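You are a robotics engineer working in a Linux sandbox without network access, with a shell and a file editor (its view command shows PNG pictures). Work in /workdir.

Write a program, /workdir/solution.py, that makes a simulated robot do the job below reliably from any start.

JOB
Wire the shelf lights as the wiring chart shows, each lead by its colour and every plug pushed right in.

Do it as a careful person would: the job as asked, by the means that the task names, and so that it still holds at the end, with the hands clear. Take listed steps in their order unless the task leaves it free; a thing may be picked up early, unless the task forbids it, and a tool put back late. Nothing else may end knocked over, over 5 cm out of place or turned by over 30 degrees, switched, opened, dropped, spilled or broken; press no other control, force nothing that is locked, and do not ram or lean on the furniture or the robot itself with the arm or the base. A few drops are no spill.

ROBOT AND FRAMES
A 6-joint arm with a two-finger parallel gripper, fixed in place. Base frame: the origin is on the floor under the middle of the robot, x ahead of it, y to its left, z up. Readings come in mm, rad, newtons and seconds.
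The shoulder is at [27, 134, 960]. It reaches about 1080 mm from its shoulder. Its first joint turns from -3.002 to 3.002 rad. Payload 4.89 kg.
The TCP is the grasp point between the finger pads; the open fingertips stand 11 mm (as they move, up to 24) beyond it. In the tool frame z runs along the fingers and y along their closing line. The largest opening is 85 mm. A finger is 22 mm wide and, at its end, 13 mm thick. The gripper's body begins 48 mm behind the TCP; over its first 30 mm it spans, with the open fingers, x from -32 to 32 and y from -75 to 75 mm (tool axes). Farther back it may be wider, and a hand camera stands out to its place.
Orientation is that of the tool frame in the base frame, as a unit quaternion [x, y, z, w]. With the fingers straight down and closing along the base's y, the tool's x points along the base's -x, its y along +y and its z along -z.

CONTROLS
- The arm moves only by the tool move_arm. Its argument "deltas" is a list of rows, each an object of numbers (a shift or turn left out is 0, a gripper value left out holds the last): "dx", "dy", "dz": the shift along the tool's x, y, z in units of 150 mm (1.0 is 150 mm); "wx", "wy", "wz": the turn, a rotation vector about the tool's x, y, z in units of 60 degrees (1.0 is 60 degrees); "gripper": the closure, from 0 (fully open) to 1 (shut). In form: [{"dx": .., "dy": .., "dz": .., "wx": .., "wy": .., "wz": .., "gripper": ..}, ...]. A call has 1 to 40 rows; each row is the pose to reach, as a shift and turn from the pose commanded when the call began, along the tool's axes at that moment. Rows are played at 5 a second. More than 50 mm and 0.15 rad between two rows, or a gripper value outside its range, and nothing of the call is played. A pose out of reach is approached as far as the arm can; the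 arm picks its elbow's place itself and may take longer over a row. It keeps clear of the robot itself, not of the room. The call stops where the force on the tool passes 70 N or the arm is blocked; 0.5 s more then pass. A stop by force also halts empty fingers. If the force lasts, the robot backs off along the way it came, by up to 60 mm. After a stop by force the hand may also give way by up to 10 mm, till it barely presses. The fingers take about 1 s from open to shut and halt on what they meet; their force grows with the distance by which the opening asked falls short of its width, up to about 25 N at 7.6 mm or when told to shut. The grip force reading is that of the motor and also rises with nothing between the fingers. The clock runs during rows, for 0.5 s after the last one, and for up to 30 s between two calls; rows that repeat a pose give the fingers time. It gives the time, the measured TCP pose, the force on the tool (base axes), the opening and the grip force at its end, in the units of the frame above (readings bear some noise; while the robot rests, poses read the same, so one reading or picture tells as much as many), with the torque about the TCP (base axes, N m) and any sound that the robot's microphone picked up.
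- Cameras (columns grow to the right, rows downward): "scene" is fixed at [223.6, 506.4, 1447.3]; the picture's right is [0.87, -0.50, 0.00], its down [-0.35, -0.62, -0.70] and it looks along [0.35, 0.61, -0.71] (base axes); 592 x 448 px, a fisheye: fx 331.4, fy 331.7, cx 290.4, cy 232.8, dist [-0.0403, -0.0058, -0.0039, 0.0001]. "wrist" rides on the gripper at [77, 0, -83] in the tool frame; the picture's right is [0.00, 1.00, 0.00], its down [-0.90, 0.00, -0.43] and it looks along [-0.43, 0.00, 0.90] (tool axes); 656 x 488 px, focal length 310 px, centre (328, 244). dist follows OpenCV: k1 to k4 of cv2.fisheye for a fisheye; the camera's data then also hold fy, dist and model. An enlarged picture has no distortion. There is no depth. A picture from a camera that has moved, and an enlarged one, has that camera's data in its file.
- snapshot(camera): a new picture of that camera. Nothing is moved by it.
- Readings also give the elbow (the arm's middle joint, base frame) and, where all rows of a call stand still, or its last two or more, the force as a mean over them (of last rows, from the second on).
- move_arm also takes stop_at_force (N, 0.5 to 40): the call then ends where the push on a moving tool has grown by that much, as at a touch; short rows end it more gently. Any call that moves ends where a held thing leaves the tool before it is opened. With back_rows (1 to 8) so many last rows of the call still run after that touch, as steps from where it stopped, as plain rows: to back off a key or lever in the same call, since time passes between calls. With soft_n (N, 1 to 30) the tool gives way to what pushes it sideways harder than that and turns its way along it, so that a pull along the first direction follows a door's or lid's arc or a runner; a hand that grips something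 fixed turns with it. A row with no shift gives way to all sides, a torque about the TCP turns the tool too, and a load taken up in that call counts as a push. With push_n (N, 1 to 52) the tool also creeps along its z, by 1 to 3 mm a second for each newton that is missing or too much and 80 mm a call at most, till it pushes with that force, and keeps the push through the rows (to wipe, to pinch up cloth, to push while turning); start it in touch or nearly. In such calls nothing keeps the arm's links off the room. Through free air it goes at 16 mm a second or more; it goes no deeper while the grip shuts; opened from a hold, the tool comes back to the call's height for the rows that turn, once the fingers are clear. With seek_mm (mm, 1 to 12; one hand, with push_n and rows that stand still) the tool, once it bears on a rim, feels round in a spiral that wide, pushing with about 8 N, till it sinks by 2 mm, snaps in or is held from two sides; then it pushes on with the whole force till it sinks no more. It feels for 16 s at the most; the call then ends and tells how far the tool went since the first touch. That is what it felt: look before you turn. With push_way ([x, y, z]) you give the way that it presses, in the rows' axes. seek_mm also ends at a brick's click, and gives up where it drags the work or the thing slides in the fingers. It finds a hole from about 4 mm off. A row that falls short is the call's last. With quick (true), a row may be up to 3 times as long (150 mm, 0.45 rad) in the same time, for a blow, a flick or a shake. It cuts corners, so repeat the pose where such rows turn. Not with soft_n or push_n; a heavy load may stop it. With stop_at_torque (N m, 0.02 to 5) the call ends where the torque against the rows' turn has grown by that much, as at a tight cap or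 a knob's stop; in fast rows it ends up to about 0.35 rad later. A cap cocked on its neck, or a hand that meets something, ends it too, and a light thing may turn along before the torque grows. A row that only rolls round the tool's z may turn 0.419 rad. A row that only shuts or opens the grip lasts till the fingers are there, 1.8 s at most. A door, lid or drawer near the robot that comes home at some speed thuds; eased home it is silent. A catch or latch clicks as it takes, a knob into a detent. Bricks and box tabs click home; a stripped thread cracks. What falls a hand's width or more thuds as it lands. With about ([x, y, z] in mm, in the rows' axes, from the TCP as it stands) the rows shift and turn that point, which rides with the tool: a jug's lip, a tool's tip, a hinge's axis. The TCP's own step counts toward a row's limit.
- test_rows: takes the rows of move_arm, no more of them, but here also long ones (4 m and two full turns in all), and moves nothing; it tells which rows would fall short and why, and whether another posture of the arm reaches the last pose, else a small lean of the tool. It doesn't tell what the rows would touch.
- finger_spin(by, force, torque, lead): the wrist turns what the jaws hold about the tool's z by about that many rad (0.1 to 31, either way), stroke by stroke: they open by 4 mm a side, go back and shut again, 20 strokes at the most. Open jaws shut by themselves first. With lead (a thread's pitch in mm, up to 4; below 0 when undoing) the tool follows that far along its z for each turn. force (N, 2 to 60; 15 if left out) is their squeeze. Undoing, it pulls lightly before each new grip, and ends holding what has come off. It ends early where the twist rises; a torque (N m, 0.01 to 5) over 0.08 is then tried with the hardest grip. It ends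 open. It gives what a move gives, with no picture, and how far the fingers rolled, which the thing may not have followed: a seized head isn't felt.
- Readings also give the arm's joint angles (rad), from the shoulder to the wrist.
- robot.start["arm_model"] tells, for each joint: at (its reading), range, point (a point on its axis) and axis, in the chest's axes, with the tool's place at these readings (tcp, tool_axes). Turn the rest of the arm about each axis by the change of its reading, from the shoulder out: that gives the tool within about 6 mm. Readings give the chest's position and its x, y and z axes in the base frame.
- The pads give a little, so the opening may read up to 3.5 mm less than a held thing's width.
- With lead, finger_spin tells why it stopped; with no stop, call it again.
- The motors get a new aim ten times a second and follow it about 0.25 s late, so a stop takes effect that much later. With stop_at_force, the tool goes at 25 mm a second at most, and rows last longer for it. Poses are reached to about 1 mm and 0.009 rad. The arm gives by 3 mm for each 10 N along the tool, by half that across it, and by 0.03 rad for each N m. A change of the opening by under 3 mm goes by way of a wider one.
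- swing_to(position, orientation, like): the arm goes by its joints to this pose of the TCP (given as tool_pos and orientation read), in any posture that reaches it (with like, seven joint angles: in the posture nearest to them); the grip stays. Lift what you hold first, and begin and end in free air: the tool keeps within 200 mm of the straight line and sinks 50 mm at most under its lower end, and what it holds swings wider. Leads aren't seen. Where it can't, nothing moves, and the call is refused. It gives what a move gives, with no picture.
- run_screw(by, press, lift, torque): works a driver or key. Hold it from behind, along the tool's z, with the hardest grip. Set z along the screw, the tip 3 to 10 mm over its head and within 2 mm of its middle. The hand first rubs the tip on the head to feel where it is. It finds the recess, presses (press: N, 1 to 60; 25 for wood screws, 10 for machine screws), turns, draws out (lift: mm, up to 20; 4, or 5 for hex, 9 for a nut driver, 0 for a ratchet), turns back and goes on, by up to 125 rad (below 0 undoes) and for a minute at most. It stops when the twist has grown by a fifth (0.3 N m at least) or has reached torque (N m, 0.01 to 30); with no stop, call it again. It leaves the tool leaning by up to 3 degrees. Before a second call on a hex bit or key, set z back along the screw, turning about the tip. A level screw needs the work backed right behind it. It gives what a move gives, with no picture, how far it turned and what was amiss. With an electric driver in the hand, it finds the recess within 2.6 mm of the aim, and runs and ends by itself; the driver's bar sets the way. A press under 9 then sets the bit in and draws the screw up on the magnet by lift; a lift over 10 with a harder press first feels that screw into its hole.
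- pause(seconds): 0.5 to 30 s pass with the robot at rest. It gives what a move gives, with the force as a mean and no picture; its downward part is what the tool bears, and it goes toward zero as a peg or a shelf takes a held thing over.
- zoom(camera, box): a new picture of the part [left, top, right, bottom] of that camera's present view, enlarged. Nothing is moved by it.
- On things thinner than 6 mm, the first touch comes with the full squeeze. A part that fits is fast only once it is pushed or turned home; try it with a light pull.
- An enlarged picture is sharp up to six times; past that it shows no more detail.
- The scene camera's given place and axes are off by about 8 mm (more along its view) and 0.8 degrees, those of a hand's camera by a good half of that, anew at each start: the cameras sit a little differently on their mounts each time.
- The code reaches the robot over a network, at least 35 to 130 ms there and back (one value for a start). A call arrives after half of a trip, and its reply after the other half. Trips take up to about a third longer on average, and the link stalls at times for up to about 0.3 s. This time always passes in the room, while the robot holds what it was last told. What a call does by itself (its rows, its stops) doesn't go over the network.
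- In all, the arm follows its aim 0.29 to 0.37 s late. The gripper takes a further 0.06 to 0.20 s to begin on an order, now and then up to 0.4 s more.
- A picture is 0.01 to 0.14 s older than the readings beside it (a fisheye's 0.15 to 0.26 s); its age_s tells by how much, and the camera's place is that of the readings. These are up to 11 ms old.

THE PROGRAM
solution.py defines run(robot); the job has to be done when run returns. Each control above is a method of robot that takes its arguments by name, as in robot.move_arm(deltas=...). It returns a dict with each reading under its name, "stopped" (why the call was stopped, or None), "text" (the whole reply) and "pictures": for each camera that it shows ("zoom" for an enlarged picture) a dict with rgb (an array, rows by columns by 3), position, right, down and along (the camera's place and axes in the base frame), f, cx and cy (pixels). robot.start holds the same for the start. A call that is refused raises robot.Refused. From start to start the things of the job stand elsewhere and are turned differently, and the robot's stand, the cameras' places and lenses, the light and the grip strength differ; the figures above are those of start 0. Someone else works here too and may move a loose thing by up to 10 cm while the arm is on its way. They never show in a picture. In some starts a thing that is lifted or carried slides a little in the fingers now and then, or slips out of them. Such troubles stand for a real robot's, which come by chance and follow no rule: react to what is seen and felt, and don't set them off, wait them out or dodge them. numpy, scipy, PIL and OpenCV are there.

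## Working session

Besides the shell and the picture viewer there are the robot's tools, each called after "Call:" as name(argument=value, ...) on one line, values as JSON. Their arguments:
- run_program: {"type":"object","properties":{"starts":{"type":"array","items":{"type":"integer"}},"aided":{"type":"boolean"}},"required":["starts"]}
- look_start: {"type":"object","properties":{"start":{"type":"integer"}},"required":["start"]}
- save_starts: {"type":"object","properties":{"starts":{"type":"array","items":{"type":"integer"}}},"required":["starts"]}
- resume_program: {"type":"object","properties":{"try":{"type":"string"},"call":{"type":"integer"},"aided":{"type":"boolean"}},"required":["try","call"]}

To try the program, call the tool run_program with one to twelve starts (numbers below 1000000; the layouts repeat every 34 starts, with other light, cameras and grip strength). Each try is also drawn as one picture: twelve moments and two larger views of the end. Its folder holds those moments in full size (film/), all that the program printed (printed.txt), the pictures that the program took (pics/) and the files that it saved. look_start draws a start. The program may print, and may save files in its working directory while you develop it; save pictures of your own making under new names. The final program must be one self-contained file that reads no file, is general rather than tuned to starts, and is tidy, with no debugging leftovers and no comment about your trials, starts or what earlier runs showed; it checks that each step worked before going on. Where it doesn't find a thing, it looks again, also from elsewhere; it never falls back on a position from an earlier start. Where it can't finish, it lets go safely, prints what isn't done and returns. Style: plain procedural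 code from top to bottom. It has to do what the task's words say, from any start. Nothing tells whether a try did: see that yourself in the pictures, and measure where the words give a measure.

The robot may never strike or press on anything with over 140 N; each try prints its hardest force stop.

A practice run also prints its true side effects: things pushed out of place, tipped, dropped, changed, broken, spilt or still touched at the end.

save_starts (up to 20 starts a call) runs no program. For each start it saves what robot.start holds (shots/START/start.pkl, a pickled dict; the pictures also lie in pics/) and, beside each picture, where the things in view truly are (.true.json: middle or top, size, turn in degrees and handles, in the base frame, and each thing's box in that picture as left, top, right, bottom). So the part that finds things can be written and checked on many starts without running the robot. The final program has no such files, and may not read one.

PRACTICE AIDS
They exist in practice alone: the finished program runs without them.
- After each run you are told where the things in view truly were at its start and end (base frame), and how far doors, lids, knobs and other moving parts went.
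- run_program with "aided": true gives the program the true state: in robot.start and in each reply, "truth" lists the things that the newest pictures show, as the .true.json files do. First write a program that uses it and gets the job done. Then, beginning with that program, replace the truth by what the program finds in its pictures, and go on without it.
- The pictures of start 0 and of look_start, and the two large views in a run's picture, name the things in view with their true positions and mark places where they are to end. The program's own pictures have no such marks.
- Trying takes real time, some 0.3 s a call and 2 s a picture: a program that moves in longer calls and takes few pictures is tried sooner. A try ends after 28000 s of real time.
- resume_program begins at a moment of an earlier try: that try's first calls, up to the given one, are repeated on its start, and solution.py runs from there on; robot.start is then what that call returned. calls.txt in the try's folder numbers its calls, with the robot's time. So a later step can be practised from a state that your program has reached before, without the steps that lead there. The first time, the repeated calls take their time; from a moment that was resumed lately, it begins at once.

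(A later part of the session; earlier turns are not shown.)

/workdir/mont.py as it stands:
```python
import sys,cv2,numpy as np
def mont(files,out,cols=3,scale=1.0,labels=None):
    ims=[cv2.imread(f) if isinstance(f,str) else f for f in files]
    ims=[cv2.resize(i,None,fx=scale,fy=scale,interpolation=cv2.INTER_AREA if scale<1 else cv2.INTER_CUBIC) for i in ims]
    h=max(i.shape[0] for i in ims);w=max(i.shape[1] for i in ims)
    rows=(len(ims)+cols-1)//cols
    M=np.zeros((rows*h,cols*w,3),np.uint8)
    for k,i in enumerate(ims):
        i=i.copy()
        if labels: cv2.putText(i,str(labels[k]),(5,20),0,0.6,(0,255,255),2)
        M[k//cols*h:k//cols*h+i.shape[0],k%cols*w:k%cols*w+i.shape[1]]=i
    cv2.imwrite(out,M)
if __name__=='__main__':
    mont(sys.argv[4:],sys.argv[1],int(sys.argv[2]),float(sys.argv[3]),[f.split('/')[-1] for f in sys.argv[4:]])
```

```bash
cd /workdir; python3 -c "
import pickle,numpy as np
for i in (0,2,11,20):
    m=pickle.load(open(f'shots/{i}/start.pkl','rb'))['arm_model']; P=np.array(m['point']);A=np.array(m['axis'])
    print(P[0],np.linalg.norm(np.cross(P[3]-P[1],A[1])),np.linalg.norm(np.cross(P[4]-P[3],A[1])),(P[5]-P[0])@A[1],abs((P[6]-P[5])@A[5]),abs((m['tcp']-P[5])@A[6]),m['range'])
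"
mkdir -p src; cat > src/p1_head.py <<'E'
"""Wire the shelf lights: find the rail of devices, then plug in each lead by its colour.

Lengths are in mm and angles in degrees. Once the rail is found, all places are in its
frame: u runs along the sockets from the sign's, v into the devices' fronts, h up from
the table. A hand pose is (u, v, h, heading, tilt): heading 0 faces the devices, and
with a positive tilt the fingers point ahead.
"""
from types import SimpleNamespace

import cv2
import numpy as np
from scipy import ndimage
from scipy.optimize import least_squares
from scipy.spatial.transform import Rotation

# The sockets from left to right: place along the rail, half width and half height.
SOCKETS = {
    "sign IN": (0.0, 3.2, 3.2),
    "sensor OUT": (67.5, 2.2, 2.2),
    "price display DATA": (155.0, 6.7, 3.0),
    "driver SIGN": (243.0, 3.2, 3.2),
    "driver SENSOR": (281.0, 2.2, 2.2),
    "driver PRICE": (319.0, 6.7, 3.0),
    "driver LIGHTS": (357.0, 3.2, 3.2),
    "bar A IN": (422.0, 3.2, 3.2),
    "bar A OUT": (518.0, 3.2, 3.2),
    "bar B IN": (582.0, 3.2, 3.2),
    "bar B OUT": (678.0, 3.2, 3.2),
}
# The wiring chart: each lead's left and right socket.
CHART = {
    "red": ("sign IN", "driver SIGN"),
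    "black": ("sensor OUT", "driver SENSOR"),
    "blue": ("price display DATA", "driver PRICE"),
    "yellow": ("driver LIGHTS", "bar A IN"),
    "green": ("bar A OUT", "bar B IN"),
}
TABLE_Z = 740.0          # a work table's height, refined from the sockets
SOCKET_H = 45.0
RAIL_ENDS = (-95.0, 710.0)
RAIL_TOP = 88.0

# Hues as log(red / green) and log(blue / green), counted from the table's wood.
HUES = {
    "wood": (0.0, 0.0),
    "grey": (-0.22, 0.32),
    "red": (0.68, 0.23),
    "yellow": (-0.07, -0.84),
    "green": (-0.84, -0.04),
    "blue": (-0.64, 0.85),
}

UP = np.array([0.0, 0.0, 1.0])
CAMERA_PLACE = np.array([77.0, 0.0, -83.0])
CAMERA_LEAN = 25.5
FINGERTIP = 24.0         # beyond the TCP, with the fingers nearly shut
ARM_SPAN = 806.0         # upper arm and forearm, a little short of straight


class Trouble(Exception):
    """A step did not work out."""


E
cat > src/p2_motion.py <<'E'
# ---------------------------------------------------------------- moving the arm

def turn(vector):
    return Rotation.from_rotvec(vector).as_matrix()


def ahead(heading):
    a = np.radians(heading)
    return np.array([-np.sin(a), np.cos(a), 0.0])


def heading_of(vector):
    return np.degrees(np.arctan2(-vector[0], vector[1]))


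def wrap(angle):
    return (angle + 180.0) % 360.0 - 180.0


def hand_axes(heading, tilt):
    t = np.radians(tilt)
    z = ahead(heading) * np.sin(t) - UP * np.cos(t)
    x = -ahead(heading) * np.cos(t) - UP * np.sin(t)
    return np.column_stack([x, np.cross(z, x), z])


def in_base(s, pose):
    return s.origin + s.axes @ pose[:3], s.axes @ hand_axes(pose[3], pose[4])


def take_reading(s, reply):
    """Keep the measured hand (s.tcp, s.hand), the force and the opening."""
    s.reply = reply
    s.tcp = s.axes.T @ (np.array(reply["tool_pos"]) - s.origin)
    s.hand = s.axes.T @ Rotation.from_quat(reply["orientation"]).as_matrix()
    s.force = s.axes.T @ np.array(reply.get("mean force", reply["ft_force"]))
    s.width = reply["width"]


def measured_pose(s, near_heading):
    heading = heading_of(np.cross(s.hand[:, 1], UP))
    heading = near_heading + wrap(heading - near_heading)
    tilt = np.degrees(np.arctan2(s.hand[:, 2] @ ahead(heading), -s.hand[2, 2]))
    return np.r_[s.tcp, heading, tilt]


def set_frame(s, origin, yaw):
    """Work from now on in the frame with this origin and turn (both in the base frame)."""
    heading = s.pose[3] + s.yaw - yaw
    s.origin, s.yaw, s.axes = np.array(origin, float), yaw, turn(UP * np.radians(yaw))
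    take_reading(s, s.reply)
    s.pose = measured_pose(s, heading)


def closure(width):
    return float(np.clip((91.0 - width) / 93.0 if width < 60 else 0.0, 0.0, 1.0))


def move(s, *poses, opening=None, step=45.0, rest=1, **options):
    """Go through the poses in straight lines. Returns False if the arm was stopped."""
    path, last = [], s.pose
    for pose in np.array(poses, float):
        change = pose - last
        count = max(1.0, np.linalg.norm(change[:3]) / step, np.linalg.norm(change[3:]) / 7.5)
        path += list(np.linspace(last, pose, int(np.ceil(count)) + 1)[1:])
        last = pose
    path += [last] * rest
    for part in np.array_split(np.array(path), -(-len(path) // 22)):
        place, axes = s.aim
        rows = []
        for pose in part:
            to_place, to_axes = in_base(s, pose)
            shift = axes.T @ (to_place - place) / 150.0
            spin = Rotation.from_matrix(axes.T @ to_axes).as_rotvec() / np.radians(60)
            rows.append(dict(zip(("dx", "dy", "dz", "wx", "wy", "wz"), map(float, [*shift, *spin]))))
            if opening is not None:
                rows[-1]["gripper"] = 1.0 if opening == 0 else closure(opening)
        take_reading(s, s.robot.move_arm(deltas=rows, **options))
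        now_place, now_axes = s.origin + s.axes @ s.tcp, s.axes @ s.hand
        if s.reply["stopped"]:
            s.aim, s.pose = (now_place, now_axes), measured_pose(s, part[len(part) // 2, 3])
            return False
        # Rows count from the commanded pose, which is never told. In free air the
        # readings scatter round it, so their running mean keeps track of it.
        trust = 0.3 if rest and np.linalg.norm(s.force) < 2.5 else 0.0
        miss = Rotation.from_matrix(to_axes.T @ now_axes).as_rotvec()
        s.aim = (to_place + trust * (now_place - to_place), to_axes @ turn(trust * miss))
        s.pose = part[-1]
    return True


def go(s, *poses, **options):
    if not move(s, *poses, **options):
        raise Trouble("the arm was stopped: " + str(s.reply["stopped"]))


def reach_left(s, pose):
    """How many mm the arm has to spare at this pose; below 0 if it can't get there."""
    place, axes = in_base(s, np.asarray(pose, float))
    wrist = place - 242.0 * axes[:, 2] - s.shoulder
    swing = np.arctan2(wrist[1], wrist[0]) - np.arcsin(min(1.0, 134.0 / np.hypot(*wrist[:2])))
    side = np.array([-np.sin(swing), np.cos(swing), 0.0])
    outward = np.cross(axes[:, 2], side)
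    outward /= np.linalg.norm(outward)
    roll = np.degrees(np.arctan2(outward @ axes[:, 1], -outward @ axes[:, 0]))
    guess = np.degrees(swing) - (pose[3] + s.yaw + 90.0)
    roll = guess + wrap(roll - guess)
    stretch = np.linalg.norm(wrist - 134.0 * side - 100.0 * outward)
    return min(ARM_SPAN - stretch, stretch - 200.0, 5.0 * (168.0 - abs(roll)))


E
cat > src/p3_pictures.py <<'E'
# ---------------------------------------------------------------- pictures

def view_of(s, picture, mount=None):
    """The picture with its camera in the working frame, corrected for the mount's error."""
    mount = s.mount if mount is None else mount
    left, _, right = np.linalg.svd(np.column_stack([picture[k] for k in ("right", "down", "along")]))
    axes = left @ right
    place = picture["position"] + axes @ mount[:3]
    return SimpleNamespace(picture=picture, rgb=picture["rgb"], f=picture["f"],
                           centre=np.array([picture["cx"], picture["cy"]]),
                           place=s.axes.T @ (place - s.origin),
                           axes=s.axes.T @ axes @ turn(mount[3:]))


def look(s):
    return view_of(s, s.robot.snapshot(camera="wrist")["pictures"]["wrist"])


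def project(view, points):
    q = (np.asarray(points, float) - view.place) @ view.axes
    return view.centre + view.f * q[..., :2] / np.maximum(q[..., 2:], 1e-3)


def sample(image, pixels, outside=0.0):
    pixels = np.clip(pixels, -10, 10000).astype(np.float32)
    return cv2.remap(image, pixels[..., 0], pixels[..., 1], cv2.INTER_LINEAR,
                     borderMode=cv2.BORDER_CONSTANT, borderValue=(outside,) * 3)


def grid(us, vs, h):
    u, v = np.meshgrid(us, vs)
    return np.dstack([u, v, np.full(u.shape, h)])


def clear_of_fingers(view):
    """1 where a whole picture can't show the wide open fingers."""
    rows, columns = view.rgb.shape[:2]
    mask = np.ones((rows, columns), np.float32)
    for side in (-1, 1):
        outline = np.array([(0.32, 0.15), (0.55, 0.15), (0.85, 0.46), (1.2, 0.46), (1.2, 0.9),
                            (0.0, 0.9), (0.0, 0.66), (0.42, 0.66), (0.32, 0.4)]) * (side, 1)
        cv2.fillPoly(mask, [np.int32(view.centre + view.f * outline)], 0.0)
    return mask


def hue_and_light(rgb):
    logs = np.log(rgb.astype(np.float32) + 6.0)
    return logs[..., [0, 2]] - logs[..., [1]], np.log(rgb.astype(np.float32).mean(-1) + 6.0)


def wood_hue(rgb):
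    """The hue of the table's wood in this light, or None if none is seen."""
    hue = hue_and_light(cv2.blur(rgb, (5, 5)))[0].reshape(-1, 2)
    warmth = hue[:, 0] - hue[:, 1]
    wood = (hue[:, 0] > 0.03) & (hue[:, 0] < 0.5) & (hue[:, 1] < -0.12) & (warmth > 0.36) & (warmth < 1.0)
    return np.median(hue[wood], axis=0) if wood.mean() > 0.02 else None


def hue_classes(rgb, wood):
    """For each name in HUES, where the picture is nearest to that hue."""
    hue = hue_and_light(rgb)[0] - wood
    nearest = np.argmin([np.linalg.norm(hue - np.float32(h), axis=-1) for h in HUES.values()], axis=0)
    return {name: nearest == k for k, name in enumerate(HUES)}


def looking_pose(s, target, distance, heading, slope):
    """The hand pose whose camera has the target just above the fingers in its picture.

    slope is the angle of the line of sight below the horizontal.
    """
    sight = ahead(heading) * np.cos(np.radians(slope)) - UP * np.sin(np.radians(slope))
    tilt = 90.0 - slope - CAMERA_LEAN + 5.0
    return np.r_[target - distance * sight - hand_axes(heading, tilt) @ CAMERA_PLACE, heading, tilt]


E
cat > src/p4_rail.py <<'E'
# ---------------------------------------------------------------- finding the rail

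def guess_rail(s, view, heading):
    """Where a long grey row stands on wood: (score, origin, yaw) in the working frame."""
    wood = wood_hue(view.rgb)
    if wood is None:
        return 0.0, None, None
    is_wood = hue_classes(cv2.blur(view.rgb, (3, 3)), wood)["wood"]
    woodiness = np.where(is_wood, 1.0, -1.0).astype(np.float32) * clear_of_fingers(view)
    us, vs = np.arange(-1200.0, 1200.0, 6.0), np.arange(300.0, 1300.0, 6.0)
    # Strips as (height, u from, u to, v from, v to, weight): wood counts up, grey down.
    strips = [(82, -80, 695, 6, 36, -0.25), (20, -80, 695, 0, 6, -0.15), (0, -80, 695, -45, -15, 0.25),
              (88, -80, 380, 60, 78, 0.15), (0, -140, -105, -6, 12, 0.1), (0, 720, 750, -6, 12, 0.1)]
    best = (0.0, None, None)
    for yaw in np.arange(heading - 70.0, heading + 70.0, 1.5):
        axes = turn(UP * np.radians(yaw))
        score = 0.0
        for h, u0, u1, v0, v1, weight in strips:
            seen = sample(woodiness, project(view, grid(us + (u0 + u1) / 2, vs + (v0 + v1) / 2, h) @ axes.T))
            score = score + weight * cv2.blur(seen, ((u1 - u0) // 6 | 1, (v1 - v0) // 6 | 1))
        row, column = np.unravel_index(np.argmax(score), score.shape)
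        if score[row, column] > best[0]:
            best = (score[row, column], axes @ [us[column], vs[row], 0.0], yaw)
    return best


def match_sockets(view):
    """Slide the row of sockets over the picture: (sockets that fit, origin, yaw)."""
    grey = np.log(view.rgb.astype(np.float32).mean(-1) + 10.0)
    us, vs = np.arange(-100.0, 780.0), np.arange(-90.0, 91.0)
    centres = grid(us, vs, SOCKET_H)
    middle = sample(grey, project(view, centres), 9.0)
    darkness = {}
    for size in {socket[1:] for socket in SOCKETS.values()}:
        rim = [sample(grey, project(view, centres + (a * (size[0] + 3.5), 0, b * (size[1] + 3.5))))
               for a in (-1, 0, 1) for b in (-1, 0, 1) if a or b]
        darkness[size] = cv2.dilate(np.clip(np.min(rim, axis=0) - middle, 0, 0.6), np.ones((2, 2)))
    best = (0.0, 0, None, None)
    for yaw in np.arange(-5.0, 5.0, 0.1):
        along = turn(UP * np.radians(yaw))[:, 0]
        parts = []
        for u, *size in SOCKETS.values():
            column, row = np.round((300.0, 0.0) + (u - 300.0) * along[:2] - (us[0], vs[0])).astype(int)
            parts.append(darkness[tuple(size)][row - 50:row + 51, column - 80:column + 81])
        total = np.sum(parts, axis=0)
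        row, column = np.unravel_index(np.argmax(total), total.shape)
        if total[row, column] > best[0]:
            count = sum(part[row, column] > 0.15 for part in parts)
            best = (total[row, column], count, np.array([220.0 + column, row - 50.0, 0.0]) - 300.0 * along, yaw)
    return best[1:]


def find_hole(view, name, slack):
    """The pixel of an empty socket's middle, if it shows within slack mm of its place."""
    u, half_width, half_height = SOCKETS[name]
    pitch = 0.2
    across = np.arange(-half_width - slack - 2, half_width + slack + 2, pitch)
    upward = np.arange(-half_height - slack - 2, half_height + slack + 2, pitch)
    points = grid(u + across, SOCKET_H + upward, 0.0)[..., [0, 2, 1]]
    pixels = project(view, points)
    grey = sample(view.rgb.astype(np.float32).mean(-1), pixels, -1000.0)
    bright, dark = np.percentile(grey, 70), grey.min()
    if dark < 0 or dark > 0.7 * bright:
        return None
    labels, count = ndimage.label(grey < (bright + dark) / 2)
    expected = half_width * half_height * (4.0 if half_width > half_height else np.pi)
    for k in range(1, count + 1):
        blob = labels == k
        extent = np.ptp(points[blob], axis=0)[[0, 2]]
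        if (0.65 < blob.sum() * pitch ** 2 / expected < 1.4
                and np.all(np.abs(extent - (2 * half_width, 2 * half_height)) < 1.8)
                and not (blob[[0, -1]].any() or blob[:, [0, -1]].any())):
            weight = np.clip((bright - grey) / (bright - dark) * 2.0 - 0.5, 0, 1)
            weight *= ndimage.binary_dilation(blob, iterations=4)
            return project(view, np.tensordot(weight, points, 2) / weight.sum())
    return None


def adjust_rail(s, pictures, slack):
    """Fit the rail's place and the camera's mount to the holes in all the pictures."""
    sightings = []
    for picture in pictures:
        view = view_of(s, picture)
        holes = {name: find_hole(view, name, slack) for name in SOCKETS}
        holes = {name: pixel for name, pixel in holes.items() if pixel is not None}
        if holes:
            sightings.append((picture, np.array([(SOCKETS[name][0], 0.0, SOCKET_H) for name in holes]),
                              np.array(list(holes.values()))))
    if sum(len(pixels) for _, _, pixels in sightings) < 3:
        return 0, np.inf

    def misses(x):
        axes = turn(UP * np.radians(x[3]))
        errors = [(project(view_of(s, picture, x[4:]), x[:3] + points @ axes.T) - pixels).ravel()
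                  for picture, points, pixels in sightings]
        return np.concatenate(errors + [[(s.origin[2] + x[2] - TABLE_Z) * 0.03], x[4:7] * 0.06, x[7:] * 30.0])

    fit = least_squares(misses, np.r_[np.zeros(4), s.mount], loss="soft_l1", f_scale=0.4, x_scale="jac")
    s.mount = fit.x[4:]
    set_frame(s, s.origin + s.axes @ fit.x[:3], s.yaw + fit.x[3])
    errors = np.linalg.norm(fit.fun[:-7].reshape(-1, 2), axis=1)
    return len(errors), np.median(errors)


def find_rail(s):
    """Look round for the rail, then make its frame the working frame."""
    for heading in (-45.0, -15.0, -75.0, -40.0, 20.0, -110.0):
        go(s, np.r_[s.pose[:2], max(s.pose[2], 350.0), s.pose[3:]], opening=85, rest=0)
        set_frame(s, (s.shoulder[0], s.shoulder[1], TABLE_Z), 0.0)
        go(s, np.r_[370.0 * ahead(heading) + 540.0 * UP, heading, 18.0], rest=2)
        score, origin, yaw = guess_rail(s, look(s), heading)
        log("guess", heading, score, origin, yaw)
        if score < 0.5:
            continue
        set_frame(s, s.origin + origin, yaw)
        go(s, looking_pose(s, np.array([290.0, 0.0, SOCKET_H]), 350.0, 0.0, 38.0), rest=2)
        view = look(s)
        count, origin, yaw = match_sockets(view)
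        log("match", count, origin, yaw)
        if count >= 7:
            set_frame(s, s.origin + s.axes @ origin, s.yaw + yaw)
            return view.picture
    raise Trouble("the rail of devices was not found")


def calibrate(s, first_picture):
    """See the sockets from many sides, to pin down both the rail and the camera's mount."""
    pictures = [first_picture]
    adjust_rail(s, pictures, 5.0)
    sights = [(520, 190, -20, 25), (400, 190, -35, 30), (300, 170, 0, 20), (300, 200, 0, 62),
              (260, 190, 35, 30), (90, 180, 20, 25), (120, 190, -25, 45)]
    for attempt in range(2):
        for u, distance, heading, slope in sights:
            pose = looking_pose(s, np.array([u, 0.0, SOCKET_H]), distance + 15 * attempt, heading, slope)
            if reach_left(s, pose) > 0:
                go(s, pose, rest=2)
                pictures.append(look(s).picture)
                adjust_rail(s, pictures, 5.0)
        count, error = adjust_rail(s, pictures, 2.0)
        log("calibrated", count, error, s.origin, s.yaw, s.mount)
        if count >= 22 and error < 0.8:
            return
    raise Trouble("the sockets could not be measured")


E
cat > src/p9_state.py <<'E'
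def begin(robot):
    start = robot.start
    s = SimpleNamespace(robot=robot, origin=np.array([0.0, 0.0, TABLE_Z]), yaw=0.0, axes=np.eye(3),
                        mount=np.zeros(6))
    s.shoulder = np.add(start["chest position"], start["arm_model"]["point"][0])
    take_reading(s, start)
    s.pose = measured_pose(s, -90.0)
    s.aim = (s.origin + s.tcp, s.hand)
    return s


E
cat > src/dbg.py <<'E'
import pickle, time
np.set_printoptions(precision=2, suppress=True, linewidth=200)
LOG = open("log.txt", "w") if __name__ != "offline" else None
def log(*a):
    t = " ".join(("%.2f" % x) if isinstance(x, (float, np.floating)) else str(x) for x in a)
    if LOG: LOG.write(t + "\n"); LOG.flush()
    else: print(t)

E
cat > src/t1.py <<'E'
def run(robot):
    s = begin(robot)
    first = find_rail(s)
    calibrate(s, first)
    pics=[]
    for u in (40, 320, 600):
        for slope in (75,70,65,60,55,50):
            pose = looking_pose(s, np.array([u, -150.0, 0]), 370, 0, slope)
            if reach_left(s, pose) > 0: break
        log(u, slope, pose, reach_left(s,pose))
        go(s, pose); pics.append(look(s).picture)
    pickle.dump(dict(origin=s.origin,yaw=s.yaw,mount=s.mount,pics=pics),open('state.pkl','wb'))
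E
cat src/p1_head.py src/dbg.py src/p2_motion.py src/p3_pictures.py src/p4_rail.py src/p9_state.py src/t1.py > solution.py
python3 - <<'E'
g={'__name__':'offline'}; exec(open('/workdir/solution.py').read(),g); globals().update({k:v for k,v in g.items() if k!='__name__'})
class Rb: start=pickle.load(open('/workdir/shots/0/start.pkl','rb'))
s=begin(Rb); print(s.pose, reach_left(s,s.pose))
L=pickle.load(open('/workdir/runs/005_start0/log.pkl','rb'))
set_frame(s,(60,0,740),0.0)
t=time.time(); r=guess_rail(s,view_of(s,L[0]['pic']),-45); print(r,time.time()-t)
set_frame(s,s.origin+r[1],r[2])
t=time.time(); r=match_sockets(view_of(s,L[1]['pic'])); print(r,time.time()-t)
set_frame(s,s.origin+s.axes@r[1],s.yaw+r[2]); print(s.origin,s.yaw)
P=[]
for i in (1,3,4,6,8,9,10,11,12):
    t=time.time();P.append(L[i]['pic']); print(adjust_rail(s,P,5.0),s.origin,s.yaw,s.mount[:3],s.mount[3:]*1000,time.time()-t)
for u, distance, heading, slope in [(290,350,0,38),(520, 190, -20, 25), (400, 190, -35, 30), (300, 170, 0, 20), (300, 200, 0, 62),(260, 190, 35, 30), (90, 180, 20, 25), (120, 190, -25, 45)]:
    p=looking_pose(s, np.array([u, 0.0, SOCKET_H]), distance, heading, slope); A=hand_axes(*p[3:])
    print(p,reach_left(s,p),[p[:3]+A@q for q in ([-11,56,12],[-11,-56,12])])
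E
```

```text
[60.  0.  0.] 425.03897618148295 392.0836701574648 134.05212 99.95406000000004 242.1 [[-2.96706, 2.96706], [-1.65806, 1.95477], [0.0, 0.0], [0.03491, 2.86234], [-1.15192, 4.76475], [-2.96706, 2.96706], [-3.05433, 3.05433]]
[60.  0.  0.] 425.02000768880794 391.93931827825406 133.97207999999998 99.94122999999996 242.11049 [[-2.96706, 2.96706], [-1.65806, 1.95477], [0.0, 0.0], [0.03491, 2.86234], [-1.15192, 4.76475], [-2.96706, 2.96706], [-3.05433, 3.05433]]
[60.  0.  0.] 424.97036521853545 391.94337564980594 134.0453 99.92591000000002 242.0 [[-2.96706, 2.96706], [-1.65806, 1.95477], [0.0, 0.0], [0.03491, 2.86234], [-1.15192, 4.76475], [-2.96706, 2.96706], [-3.05433, 3.05433]]
[60.  0.  0.] 424.98535117384034 391.9498301554692 133.99324 99.93208000000003 242.11166000000003 [[-2.96706, 2.96706], [-1.65806, 1.95477], [0.0, 0.0], [0.03491, 2.86234], [-1.15192, 4.76475], [-2.96706, 2.96706], [-3.05433, 3.05433]]
[517.6 249.9 296.7 -90.    0. ] 291.5140931919923
(np.float32(0.7482705), array([ 55.08, 749.15,   0.  ]), np.float64(-1.0)) 5.4786717891693115
(np.int64(10), array([-79.96,  -0.71,   0.  ]), np.float64(0.899999999999979)) 0.5921928882598877
[ 35.12 749.84 740.  ] -0.10000000000002096
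(10, np.float64(0.02088236195603983)) [ 35.87 747.14 739.88] 0.2831441503688717 [-0.    0.03 -0.01] [0.   1.68 3.03] 0.18149518966674805
(18, np.float64(0.08817091122476106)) [ 37.67 747.03 739.92] -0.23938433423778444 [-0.02 -0.54 -2.23] [ 2.37 -5.58  7.85] 0.3023555278778076
(21, np.float64(0.12247054117227431)) [ 36.54 746.02 740.88] -0.003799921615152163 [-0.17 -0.28 -2.78] [ 0.28 -1.39  5.73] 0.44849395751953125
(27, np.float64(0.1339716649958827)) [ 37.17 746.27 741.16] -0.021863852714751532 [-0.36 -0.11 -2.83] [-0.22 -2.44  5.61] 0.6402709484100342
(31, np.float64(0.19784146099920705)) [ 34.61 746.02 741.41] 0.02558141092230875 [ 1.92 -0.03 -2.91] [-0.53 -1.6   5.14] 0.7681457996368408
(38, np.float64(0.17860850716893903)) [ 35.93 746.48 741.53] 0.02605425390585123 [ 0.62  0.35 -2.64] [-0.5  -1.63  5.08] 0.9168474674224854
(45, np.float64(0.1931928200944387)) [ 35.81 746.74 741.86] 0.03542618963278297 [ 0.57  0.78 -2.59] [-0.65 -1.3   4.94] 1.1144728660583496
(51, np.float64(0.25309343664852973)) [ 35.81 746.87 740.05] 0.038601894183223885 [ 0.61 -0.59 -1.39] [-0.37 -1.34  4.86] 1.3095271587371826
(57, np.float64(0.2538201953331401)) [ 35.77 746.85 739.93] 0.04437398662169704 [ 0.63 -0.62 -1.3 ] [-0.2  -1.29  4.82] 1.3736634254455566
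[ 290.   -166.78  229.94    0.     31.5 ] 252.75812335344557 [array([ 234.  , -151.13,  225.46]), array([ 346.  , -151.13,  225.46])]
[499.79 -55.54 120.07 -20.    44.5 ] 218.7159037842423 [array([452.72, -21.11, 119.22]), array([557.97, -59.42, 119.22])]
[369.98 -42.87 124.93 -35.    39.5 ] 263.8580131952548 [array([333.36,   2.46, 122.67]), array([425.1 , -61.79, 122.67])]
[300.   -46.63 107.79   0.    49.5 ] 295.3701632917437 [array([244.  , -30.36, 108.36]), array([356.  , -30.36, 108.36])]
[300.    -6.72 149.35   0.     7.5 ] 137.7516374370574 [array([244.  ,   5.75, 138.89]), array([356.  ,   5.75, 138.89])]
[290.02 -42.87 124.93  35.    39.5 ] 234.92789797268665 [array([234.9 , -61.79, 122.67]), array([326.64,   2.46, 122.67])]
[107.11 -47.02 115.84  20.    44.5 ] 258.76647111305306 [array([ 48.93, -50.9 , 114.99]), array([154.18, -12.59, 114.99])]
[107.38 -27.07 135.75 -25.    24.5 ] 272.8932264299449 [array([ 62.96,  10.18, 129.4 ]), array([164.47, -37.15, 129.4 ])]
```

```bash
cd /workdir; python3 - <<'E'
import re
p='src/p4_rail.py'; t=open(p).read()
t=t.replace("np.arange(-100.0, 780.0), np.arange(-90.0, 91.0)","np.arange(-170.0, 850.0), np.arange(-90.0, 91.0)")
t=t.replace("column - 80:column + 81","column - 150:column + 151").replace("[220.0 + column,","[150.0 + column,")
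t=t.replace("(300, 170, 0, 20)","(300, 180, 0, 22)")
open(p,'w').write(t)
E
cat src/p1_head.py src/dbg.py src/p2_motion.py src/p3_pictures.py src/p4_rail.py src/p9_state.py src/t1.py > solution.py
```

```text
(no output)
```

Call:
run_program(starts=[1,11,12,22,30])

```text
start 1: the program ran to its end; ended at 41 s after 25 calls; force stops 0; side effects: none; picture: runs/008_start1/film.png
truly, at the start (base frame, mm): red lead middle [352.0, 492.0, 746.0]; red plug middle [377.0, 524.0, 748.0], turned -82.0 degrees; red plug middle [447.0, 598.0, 747.0], turned -19.0 degrees; black lead middle [761.0, 530.0, 743.0]; black plug middle [670.0, 609.0, 747.0], turned 16.0 degrees; black plug middle [797.0, 645.0, 747.0], turned 16.0 degrees; blue lead middle [2.0, 522.0, 743.0]; blue plug middle [-3.0, 632.0, 747.0], turned -27.0 degrees; blue plug middle [94.0, 582.0, 747.0], turned -27.0 degrees; yellow lead middle [233.0, 459.0, 744.0]; yellow plug middle [154.0, 527.0, 747.0], turned 32.0 degrees; yellow plug middle [205.0, 533.0, 748.0], turned 53.0 degrees; green lead middle [439.0, 551.0, 743.0]; green plug middle [428.0, 649.0, 747.0], turned -17.0 degrees; green plug middle [505.0, 625.0, 747.0], turned -17.0 degrees
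truly, at the end (base frame, mm): red lead middle [352.0, 492.0, 746.0]; red plug middle [377.0, 524.0, 748.0], turned -82.0 degrees; red plug middle [447.0, 598.0, 747.0], turned -19.0 degrees; black lead middle [761.0, 530.0, 743.0]; black plug middle [670.0, 609.0, 747.0], turned 16.0 degrees; black plug middle [797.0, 645.0, 747.0], turned 16.0 degrees; blue lead middle [2.0, 522.0, 743.0]; blue plug middle [-3.0, 632.0, 747.0], turned -27.0 degrees; blue plug middle [94.0, 582.0, 747.0], turned -27.0 degrees; yellow lead middle [233.0, 459.0, 744.0]; yellow plug middle [154.0, 527.0, 747.0], turned 32.0 degrees; yellow plug middle [205.0, 533.0, 748.0], turned 53.0 degrees; green lead middle [439.0, 551.0, 743.0]; green plug middle [428.0, 649.0, 747.0], turned -17.0 degrees; green plug middle [505.0, 625.0, 747.0], turned -17.0 degrees

start 11: the program ran to its end; ended at 42 s after 25 calls; force stops 0; side effects: none; picture: runs/008_start11/film.png
truly, at the start (base frame, mm): red lead middle [649.0, 250.0, 743.0]; red plug middle [648.0, 380.0, 747.0], turned -38.0 degrees; red plug middle [775.0, 282.0, 747.0], turned -38.0 degrees; black lead middle [878.0, -25.0, 743.0]; black plug middle [898.0, 94.0, 747.0], turned -42.0 degrees; black plug middle [995.0, 5.0, 747.0], turned -42.0 degrees; blue lead middle [384.0, 515.0, 743.0]; blue plug middle [435.0, 613.0, 747.0], turned -58.0 degrees; blue plug middle [494.0, 520.0, 747.0], turned -58.0 degrees; yellow lead middle [489.0, 340.0, 743.0]; yellow plug middle [496.0, 439.0, 747.0], turned -28.0 degrees; yellow plug middle [567.0, 402.0, 747.0], turned -28.0 degrees; green lead middle [752.0, 104.0, 743.0]; green plug middle [765.0, 202.0, 747.0], turned -31.0 degrees; green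 plug middle [833.0, 160.0, 747.0], turned -31.0 degrees
truly, at the end (base frame, mm): red lead middle [649.0, 250.0, 743.0]; red plug middle [648.0, 380.0, 747.0], turned -38.0 degrees; red plug middle [775.0, 282.0, 747.0], turned -38.0 degrees; black lead middle [878.0, -25.0, 743.0]; black plug middle [898.0, 94.0, 747.0], turned -42.0 degrees; black plug middle [995.0, 5.0, 747.0], turned -42.0 degrees; blue lead middle [384.0, 515.0, 743.0]; blue plug middle [435.0, 613.0, 747.0], turned -58.0 degrees; blue plug middle [494.0, 520.0, 747.0], turned -58.0 degrees; yellow lead middle [489.0, 340.0, 743.0]; yellow plug middle [496.0, 439.0, 747.0], turned -28.0 degrees; yellow plug middle [567.0, 402.0, 747.0], turned -28.0 degrees; green lead middle [752.0, 104.0, 743.0]; green plug middle [765.0, 202.0, 747.0], turned -31.0 degrees; green plug middle [833.0, 160.0, 747.0], turned -31.0 degrees

start 12: the program ran to its end; ended at 44 s after 25 calls; force stops 0; side effects: none; picture: runs/008_start12/film.png
truly, at the start (base frame, mm): red lead middle [683.0, 167.0, 743.0]; red plug middle [702.0, 296.0, 747.0], turned -46.0 degrees; red plug middle [812.0, 180.0, 747.0], turned -46.0 degrees; black lead middle [818.0, -71.0, 743.0]; black plug middle [823.0, 49.0, 747.0], turned -36.0 degrees; black plug middle [930.0, -28.0, 747.0], turned -36.0 degrees; blue lead middle [325.0, 537.0, 743.0]; blue plug middle [408.0, 609.0, 747.0], turned -79.0 degrees; blue plug middle [429.0, 501.0, 747.0], turned -79.0 degrees; yellow lead middle [437.0, 384.0, 743.0]; yellow plug middle [519.0, 440.0, 747.0], turned -79.0 degrees; yellow plug middle [534.0, 361.0, 747.0], turned -79.0 degrees; green lead middle [697.0, 150.0, 746.0]; green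 plug middle [705.0, 249.0, 747.0], turned -29.0 degrees; green plug middle [776.0, 210.0, 747.0], turned -29.0 degrees
truly, at the end (base frame, mm): red lead middle [683.0, 167.0, 743.0]; red plug middle [702.0, 296.0, 747.0], turned -46.0 degrees; red plug middle [812.0, 180.0, 747.0], turned -46.0 degrees; black lead middle [818.0, -71.0, 743.0]; black plug middle [823.0, 49.0, 747.0], turned -36.0 degrees; black plug middle [930.0, -28.0, 747.0], turned -36.0 degrees; blue lead middle [325.0, 537.0, 743.0]; blue plug middle [408.0, 609.0, 747.0], turned -79.0 degrees; blue plug middle [429.0, 501.0, 747.0], turned -79.0 degrees; yellow lead middle [437.0, 384.0, 743.0]; yellow plug middle [519.0, 440.0, 747.0], turned -79.0 degrees; yellow plug middle [534.0, 361.0, 747.0], turned -79.0 degrees; green lead middle [697.0, 150.0, 746.0]; green plug middle [705.0, 249.0, 747.0], turned -29.0 degrees; green plug middle [776.0, 210.0, 747.0], turned -29.0 degrees

start 22: the program ran to its end; ended at 45 s after 25 calls; force stops 0; side effects: none; picture: runs/008_start22/film.png
truly, at the start (base frame, mm): red lead middle [488.0, 566.0, 744.0]; red plug middle [436.0, 686.0, 747.0], turned -16.0 degrees; red plug middle [591.0, 643.0, 747.0], turned -12.0 degrees; black lead middle [731.0, 574.0, 743.0]; black plug middle [711.0, 693.0, 747.0], turned -23.0 degrees; black plug middle [832.0, 640.0, 747.0], turned -23.0 degrees; blue lead middle [69.0, 497.0, 742.0]; blue plug middle [43.0, 604.0, 747.0], turned -17.0 degrees; blue plug middle [149.0, 572.0, 747.0], turned -17.0 degrees; yellow lead middle [253.0, 569.0, 743.0]; yellow plug middle [212.0, 659.0, 747.0], turned 1.0 degrees; yellow plug middle [292.0, 660.0, 747.0], turned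 1.0 degrees; green lead middle [594.0, 585.0, 743.0]; green plug middle [551.0, 674.0, 747.0], turned 2.0 degrees; green plug middle [632.0, 677.0, 747.0], turned 2.0 degrees; bottle cap middle [-138.0, 640.0, 910.0], turned -105.0 degrees
truly, at the end (base frame, mm): red lead middle [488.0, 566.0, 744.0]; red plug middle [436.0, 686.0, 747.0], turned -16.0 degrees; red plug middle [591.0, 643.0, 747.0], turned -12.0 degrees; black lead middle [731.0, 574.0, 743.0]; black plug middle [711.0, 693.0, 747.0], turned -23.0 degrees; black plug middle [832.0, 640.0, 747.0], turned -23.0 degrees; blue lead middle [69.0, 497.0, 742.0]; blue plug middle [43.0, 604.0, 747.0], turned -17.0 degrees; blue plug middle [149.0, 572.0, 747.0], turned -17.0 degrees; yellow lead middle [253.0, 569.0, 743.0]; yellow plug middle [212.0, 659.0, 747.0], turned 1.0 degrees; yellow plug middle [292.0, 660.0, 747.0], turned 1.0 degrees; green lead middle [594.0, 585.0, 743.0]; green plug middle [551.0, 674.0, 747.0], turned 2.0 degrees; green plug middle [632.0, 677.0, 747.0], turned 2.0 degrees

start 30: the program crashed; ended at 9 s after 4 calls; force stops 0; side effects: none; picture: runs/008_start30/film.png
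truly, at the start (base frame, mm): red lead middle [361.0, 602.0, 743.0]; red plug middle [294.0, 713.0, 747.0], turned -7.0 degrees; red plug middle [453.0, 694.0, 747.0], turned -7.0 degrees; black lead middle [748.0, 628.0, 743.0]; black plug middle [639.0, 679.0, 747.0], turned 32.0 degrees; black plug middle [751.0, 748.0, 747.0], turned 32.0 degrees; blue lead middle [68.0, 575.0, 743.0]; blue plug middle [-17.0, 644.0, 747.0], turned 21.0 degrees; blue plug middle [86.0, 684.0, 747.0], turned 21.0 degrees; yellow lead middle [214.0, 601.0, 743.0]; yellow plug middle [168.0, 688.0, 747.0], turned 5.0 degrees; yellow plug middle [247.0, 695.0, 747.0], turned 5.0 degrees; green lead middle [555.0, 651.0, 743.0]; green plug middle [501.0, 734.0, 747.0], turned 9.0 degrees; green plug middle [580.0, 747.0, 747.0], turned 9.0 degrees; bottle cap middle [-188.0, 690.0, 910.0], turned -105.0 degrees
truly, at the end (base frame, mm): red lead middle [361.0, 602.0, 743.0]; red plug middle [294.0, 713.0, 747.0], turned -7.0 degrees; red plug middle [453.0, 694.0, 747.0], turned -7.0 degrees; black lead middle [748.0, 628.0, 743.0]; black plug middle [639.0, 679.0, 747.0], turned 32.0 degrees; black plug middle [751.0, 748.0, 747.0], turned 32.0 degrees; blue lead middle [68.0, 575.0, 743.0]; blue plug middle [-17.0, 644.0, 747.0], turned 21.0 degrees; blue plug middle [86.0, 684.0, 747.0], turned 21.0 degrees; yellow lead middle [214.0, 601.0, 743.0]; yellow plug middle [168.0, 688.0, 747.0], turned 5.0 degrees; yellow plug middle [247.0, 695.0, 747.0], turned 5.0 degrees; green lead middle [555.0, 651.0, 743.0]; green plug middle [501.0, 734.0, 747.0], turned 9.0 degrees; green plug middle [580.0, 747.0, 747.0], turned 9.0 degrees
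Traceback (most recent call last):
  File "solution.py", line 416, in run
    first = find_rail(s)
  File "solution.py", line 373, in find_rail
    go(s, looking_pose(s, np.array([290.0, 0.0, SOCKET_H]), 350.0, 0.0, 38.0), rest=2)
    ~~^^^^^^^^^^^^^^^^^^^^^^^^^^^^^^^^^^^^^^^^^^^^^^^^^^^^^^^^^^^^^^^^^^^^^^^^^^^^^^^^
  File "solution.py", line 164, in go
    if not move(s, *poses, **options):
           ~~~~^^^^^^^^^^^^^^^^^^^^^^
  File "solution.py", line 149, in move
    take_reading(s, s.robot.move_arm(deltas=rows, **options))
                    ~~~~~~~~~~~~~~~~^^^^^^^^^^^^^^^^^^^^^^^^
Refused: row 1 steps farther than a row can; nothing moved
```

```bash
cd /workdir; ls runs; tail -n 20 runs/0*/log.txt
```

```text
002_start1
004_start0
005_start0
006_start0
007_start0
008_start1
008_start11
008_start12
008_start22
008_start30
==> runs/008_start1/log.txt <==
guess -45.00 0.95 [ 36.08 678.34   0.  ] 0.50
match 10 [-3.   22.57  0.  ] -0.30
calibrated 51 0.14 [ 84.49 697.89 739.92] 0.00 [ 3.22 -0.6  -6.75  0.    0.01  0.01]
40 75 [  40.   -177.07  267.39    0.     -5.5 ] 281.98
320 75 [ 320.   -177.07  267.39    0.     -5.5 ] 199.32
600 75 [ 600.   -177.07  267.39    0.     -5.5 ] 30.92

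==> runs/008_start11/log.txt <==
guess -45.00 0.97 [498.27 589.61   0.  ] -46.00
match 10 [11.07 -7.28  0.  ] 1.20
calibrated 51 0.09 [552.57 574.84 739.93] -44.98 [ 2.5  -2.67 -2.65  0.01  0.    0.  ]
40 75 [  40.   -177.07  267.39    0.     -5.5 ] 235.51
320 75 [ 320.   -177.07  267.39    0.     -5.5 ] 188.16
600 75 [ 600.   -177.07  267.39    0.     -5.5 ] 48.03

==> runs/008_start12/log.txt <==
guess -45.00 0.94 [471.93 539.15   0.  ] -46.00
match 8 [ -4.9  -12.85   0.  ] 1.50
calibrated 51 0.23 [518.88 538.82 739.8 ] -45.00 [ 0.69 -2.93  6.81 -0.    0.    0.01]
40 75 [  40.   -177.07  267.39    0.     -5.5 ] 278.39
320 75 [ 320.   -177.07  267.39    0.     -5.5 ] 227.98
600 75 [ 600.   -177.07  267.39    0.     -5.5 ] 81.06

==> runs/008_start22/log.txt <==
guess -45.00 0.96 [ 73.18 754.84   0.  ] -1.00
match 10 [1.   1.95 0.  ] 0.20
calibrated 51 0.16 [134.18 747.52 739.9 ] 0.01 [ 1.51 -0.09 -3.85  0.01  0.   -0.  ]
40 75 [  40.   -177.07  267.39    0.     -5.5 ] 233.17
320 75 [ 320.   -177.07  267.39    0.     -5.5 ] 137.25
600 65 [ 600.   -223.09  258.63    0.      4.5 ] 23.62

==> runs/008_start30/log.txt <==
guess -45.00 0.79 [ 53.24 774.49   0.  ] 0.50
```

```bash
cd /workdir; cat runs/008_start30/calls.txt; ls runs/008_start30/pics; cat runs/008_start30/pics/00[1-9]*.json; echo; cat runs/008_start22/pics/002*.json;  python3 -c "
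from mont import *
import glob,pickle
fs=[sorted(glob.glob(f'runs/008_start{k}/pics/*wrist.png'))[j] for k,j in ((30,1),(12,1),(12,2),(12,-3),(12,-2),(12,-1))]
ims=[cv2.rotate(cv2.imread(f),cv2.ROTATE_180) for f in fs]
mont(ims,'v/a.png',3,0.8)"
```

```text
1 1.1 s move_arm
2 3.1 s move_arm
3 3.1 s snapshot
000_scene.json
000_scene.png
000_wrist.json
000_wrist.png
003_wrist.json
003_wrist.png
{"position": [148.2, 348.9, 1266.8], "right": [-0.433, 0.9015, 0.0013], "down": [0.7314, 0.3505, 0.5849], "along": [0.5268, 0.2542, -0.8111], "f": 310.4, "cx": 328.0, "cy": 244.0, "age_s": 0.052}cat: 'runs/008_start22/pics/002*.json': No such file or directory
```

View /workdir/v/a.png

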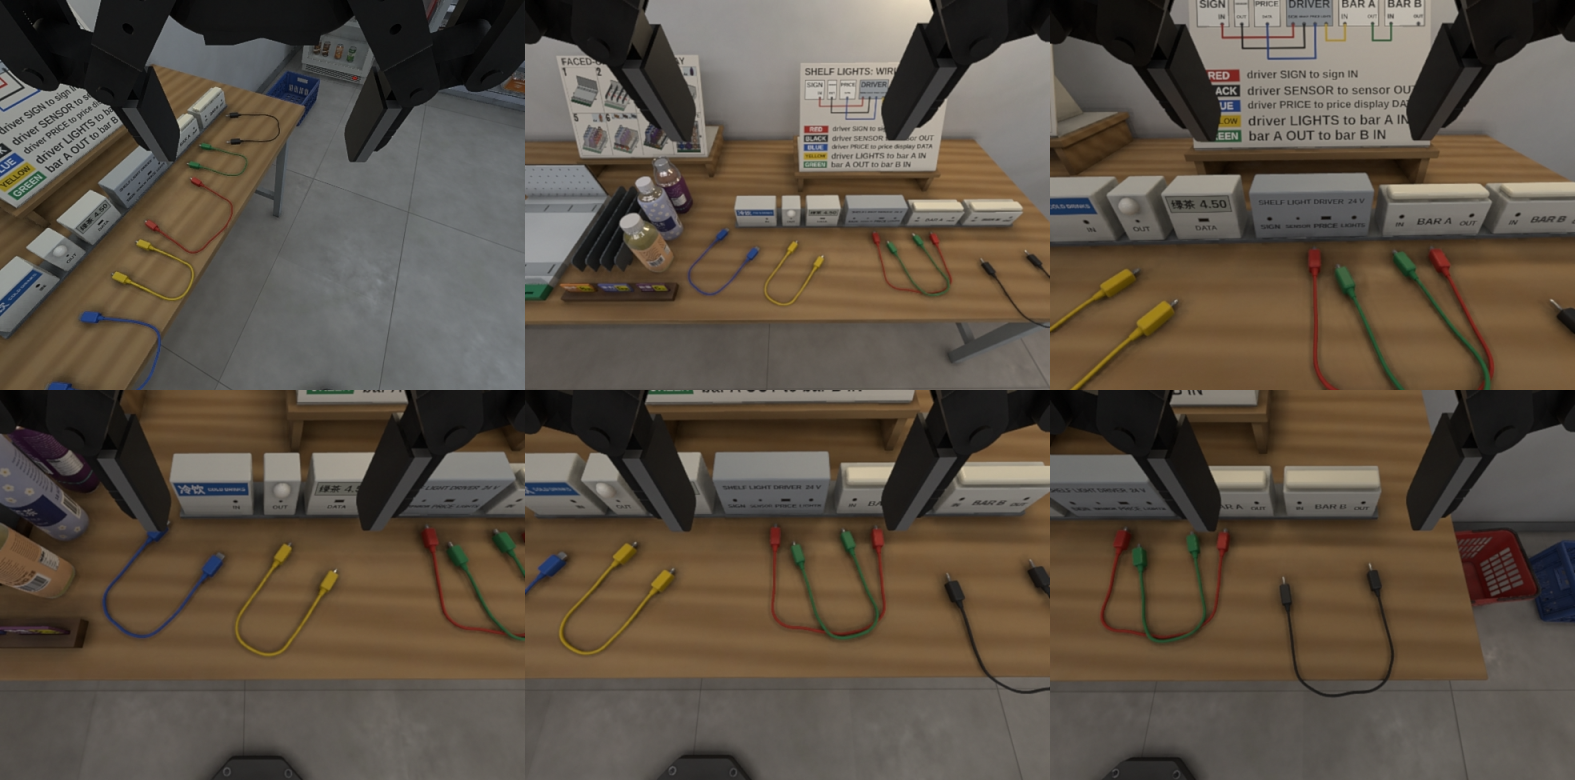

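```bash
cd /workdir; cat src/p1_head.py src/dbg.py src/p2_motion.py src/p3_pictures.py src/p4_rail.py src/p9_state.py > solution.py; cat >> solution.py <<'E'
def run(robot):
    s=begin(robot)
    go(s, np.r_[s.pose[:2], max(s.pose[2], 350.0), s.pose[3:]], opening=85, rest=0)
    set_frame(s, (s.shoulder[0], s.shoulder[1], TABLE_Z), 0.0)
    move(s, np.r_[370.0 * ahead(-45) + 540.0 * UP, -45, 18.0], rest=2)
    print(s.reply['text']); print([k for k in s.reply])
    print(robot.test_rows(deltas=[{'dz':-1},{'dz':-2},{'dx':-6}]))
E
```

```text
(no output)
```

Call:
run_program(starts=[30])

```text
start 30: the program ran to its end; ended at 3 s after 3 calls; force stops 0; side effects: none; picture: runs/009_start30/film.png
truly, at the start (base frame, mm): red lead middle [361.0, 602.0, 743.0]; red plug middle [294.0, 713.0, 747.0], turned -7.0 degrees; red plug middle [453.0, 694.0, 747.0], turned -7.0 degrees; black lead middle [748.0, 628.0, 743.0]; black plug middle [639.0, 679.0, 747.0], turned 32.0 degrees; black plug middle [751.0, 748.0, 747.0], turned 32.0 degrees; blue lead middle [68.0, 575.0, 743.0]; blue plug middle [-17.0, 644.0, 747.0], turned 21.0 degrees; blue plug middle [86.0, 684.0, 747.0], turned 21.0 degrees; yellow lead middle [214.0, 601.0, 743.0]; yellow plug middle [168.0, 688.0, 747.0], turned 5.0 degrees; yellow plug middle [247.0, 695.0, 747.0], turned 5.0 degrees; green lead middle [555.0, 651.0, 743.0]; green plug middle [501.0, 734.0, 747.0], turned 9.0 degrees; green plug middle [580.0, 747.0, 747.0], turned 9.0 degrees; bottle cap middle [-188.0, 690.0, 910.0], turned -105.0 degrees
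truly, at the end (base frame, mm): red lead middle [361.0, 602.0, 743.0]; red plug middle [294.0, 713.0, 747.0], turned -7.0 degrees; red plug middle [453.0, 694.0, 747.0], turned -7.0 degrees; black lead middle [748.0, 628.0, 743.0]; black plug middle [639.0, 679.0, 747.0], turned 32.0 degrees; black plug middle [751.0, 748.0, 747.0], turned 32.0 degrees; blue lead middle [68.0, 575.0, 743.0]; blue plug middle [-17.0, 644.0, 747.0], turned 21.0 degrees; blue plug middle [86.0, 684.0, 747.0], turned 21.0 degrees; yellow lead middle [214.0, 601.0, 743.0]; yellow plug middle [168.0, 688.0, 747.0], turned 5.0 degrees; yellow plug middle [247.0, 695.0, 747.0], turned 5.0 degrees; green lead middle [555.0, 651.0, 743.0]; green plug middle [501.0, 734.0, 747.0], turned 9.0 degrees; green plug middle [580.0, 747.0, 747.0], turned 9.0 degrees
time: 2.9
tool_pos: [230.0, 387.3, 1197.8]
orientation: [-0.22, 0.971, 0.02, 0.087]
ft_force: [0.2, 0.3, 0.2]
moment: [0.0, 0.0, 0.01]
width: 85.1
finger_force: 0.0
joint angles: [0.88, -0.284, 0.0, 1.721, 1.599, 1.646, 0.429]
elbow: [-21.8, -87.3, 1366.7]
out of reach, approached as far as the arm can: row 6 (row 6: the arm would meet the robot's body; short by 14.0 mm and 0.035 rad)
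joints allow a turn about the tool's z of: [2.618, -3.491]
chest position: [0.0, 0.1, 959.9]
chest axes: [[1.0, -0.0001, 0.0], [0.0001, 1.0, 0.0], [0.0, 0.0, 1.0]]
['stopped', 'text', 'time', 'tool_pos', 'orientation', 'ft_force', 'moment', 'width', 'finger_force', 'joint angles', 'elbow', 'out of reach, approached as far as the arm can', "joints allow a turn about the tool's z of", 'chest position', 'chest axes', 'pictures']
{'stopped': None, 'text': 'would fall short: row 3 (row 3: joint 3 at its end (1 is at the shoulder); short by 762.0 mm and 0.0 rad; no clear posture reaches the last pose from here)', 'would fall short': 'row 3 (row 3: joint 3 at its end (1 is at the shoulder); short by 762.0 mm and 0.0 rad; no clear posture reaches the last pose from here)', 'pictures': {}}
```

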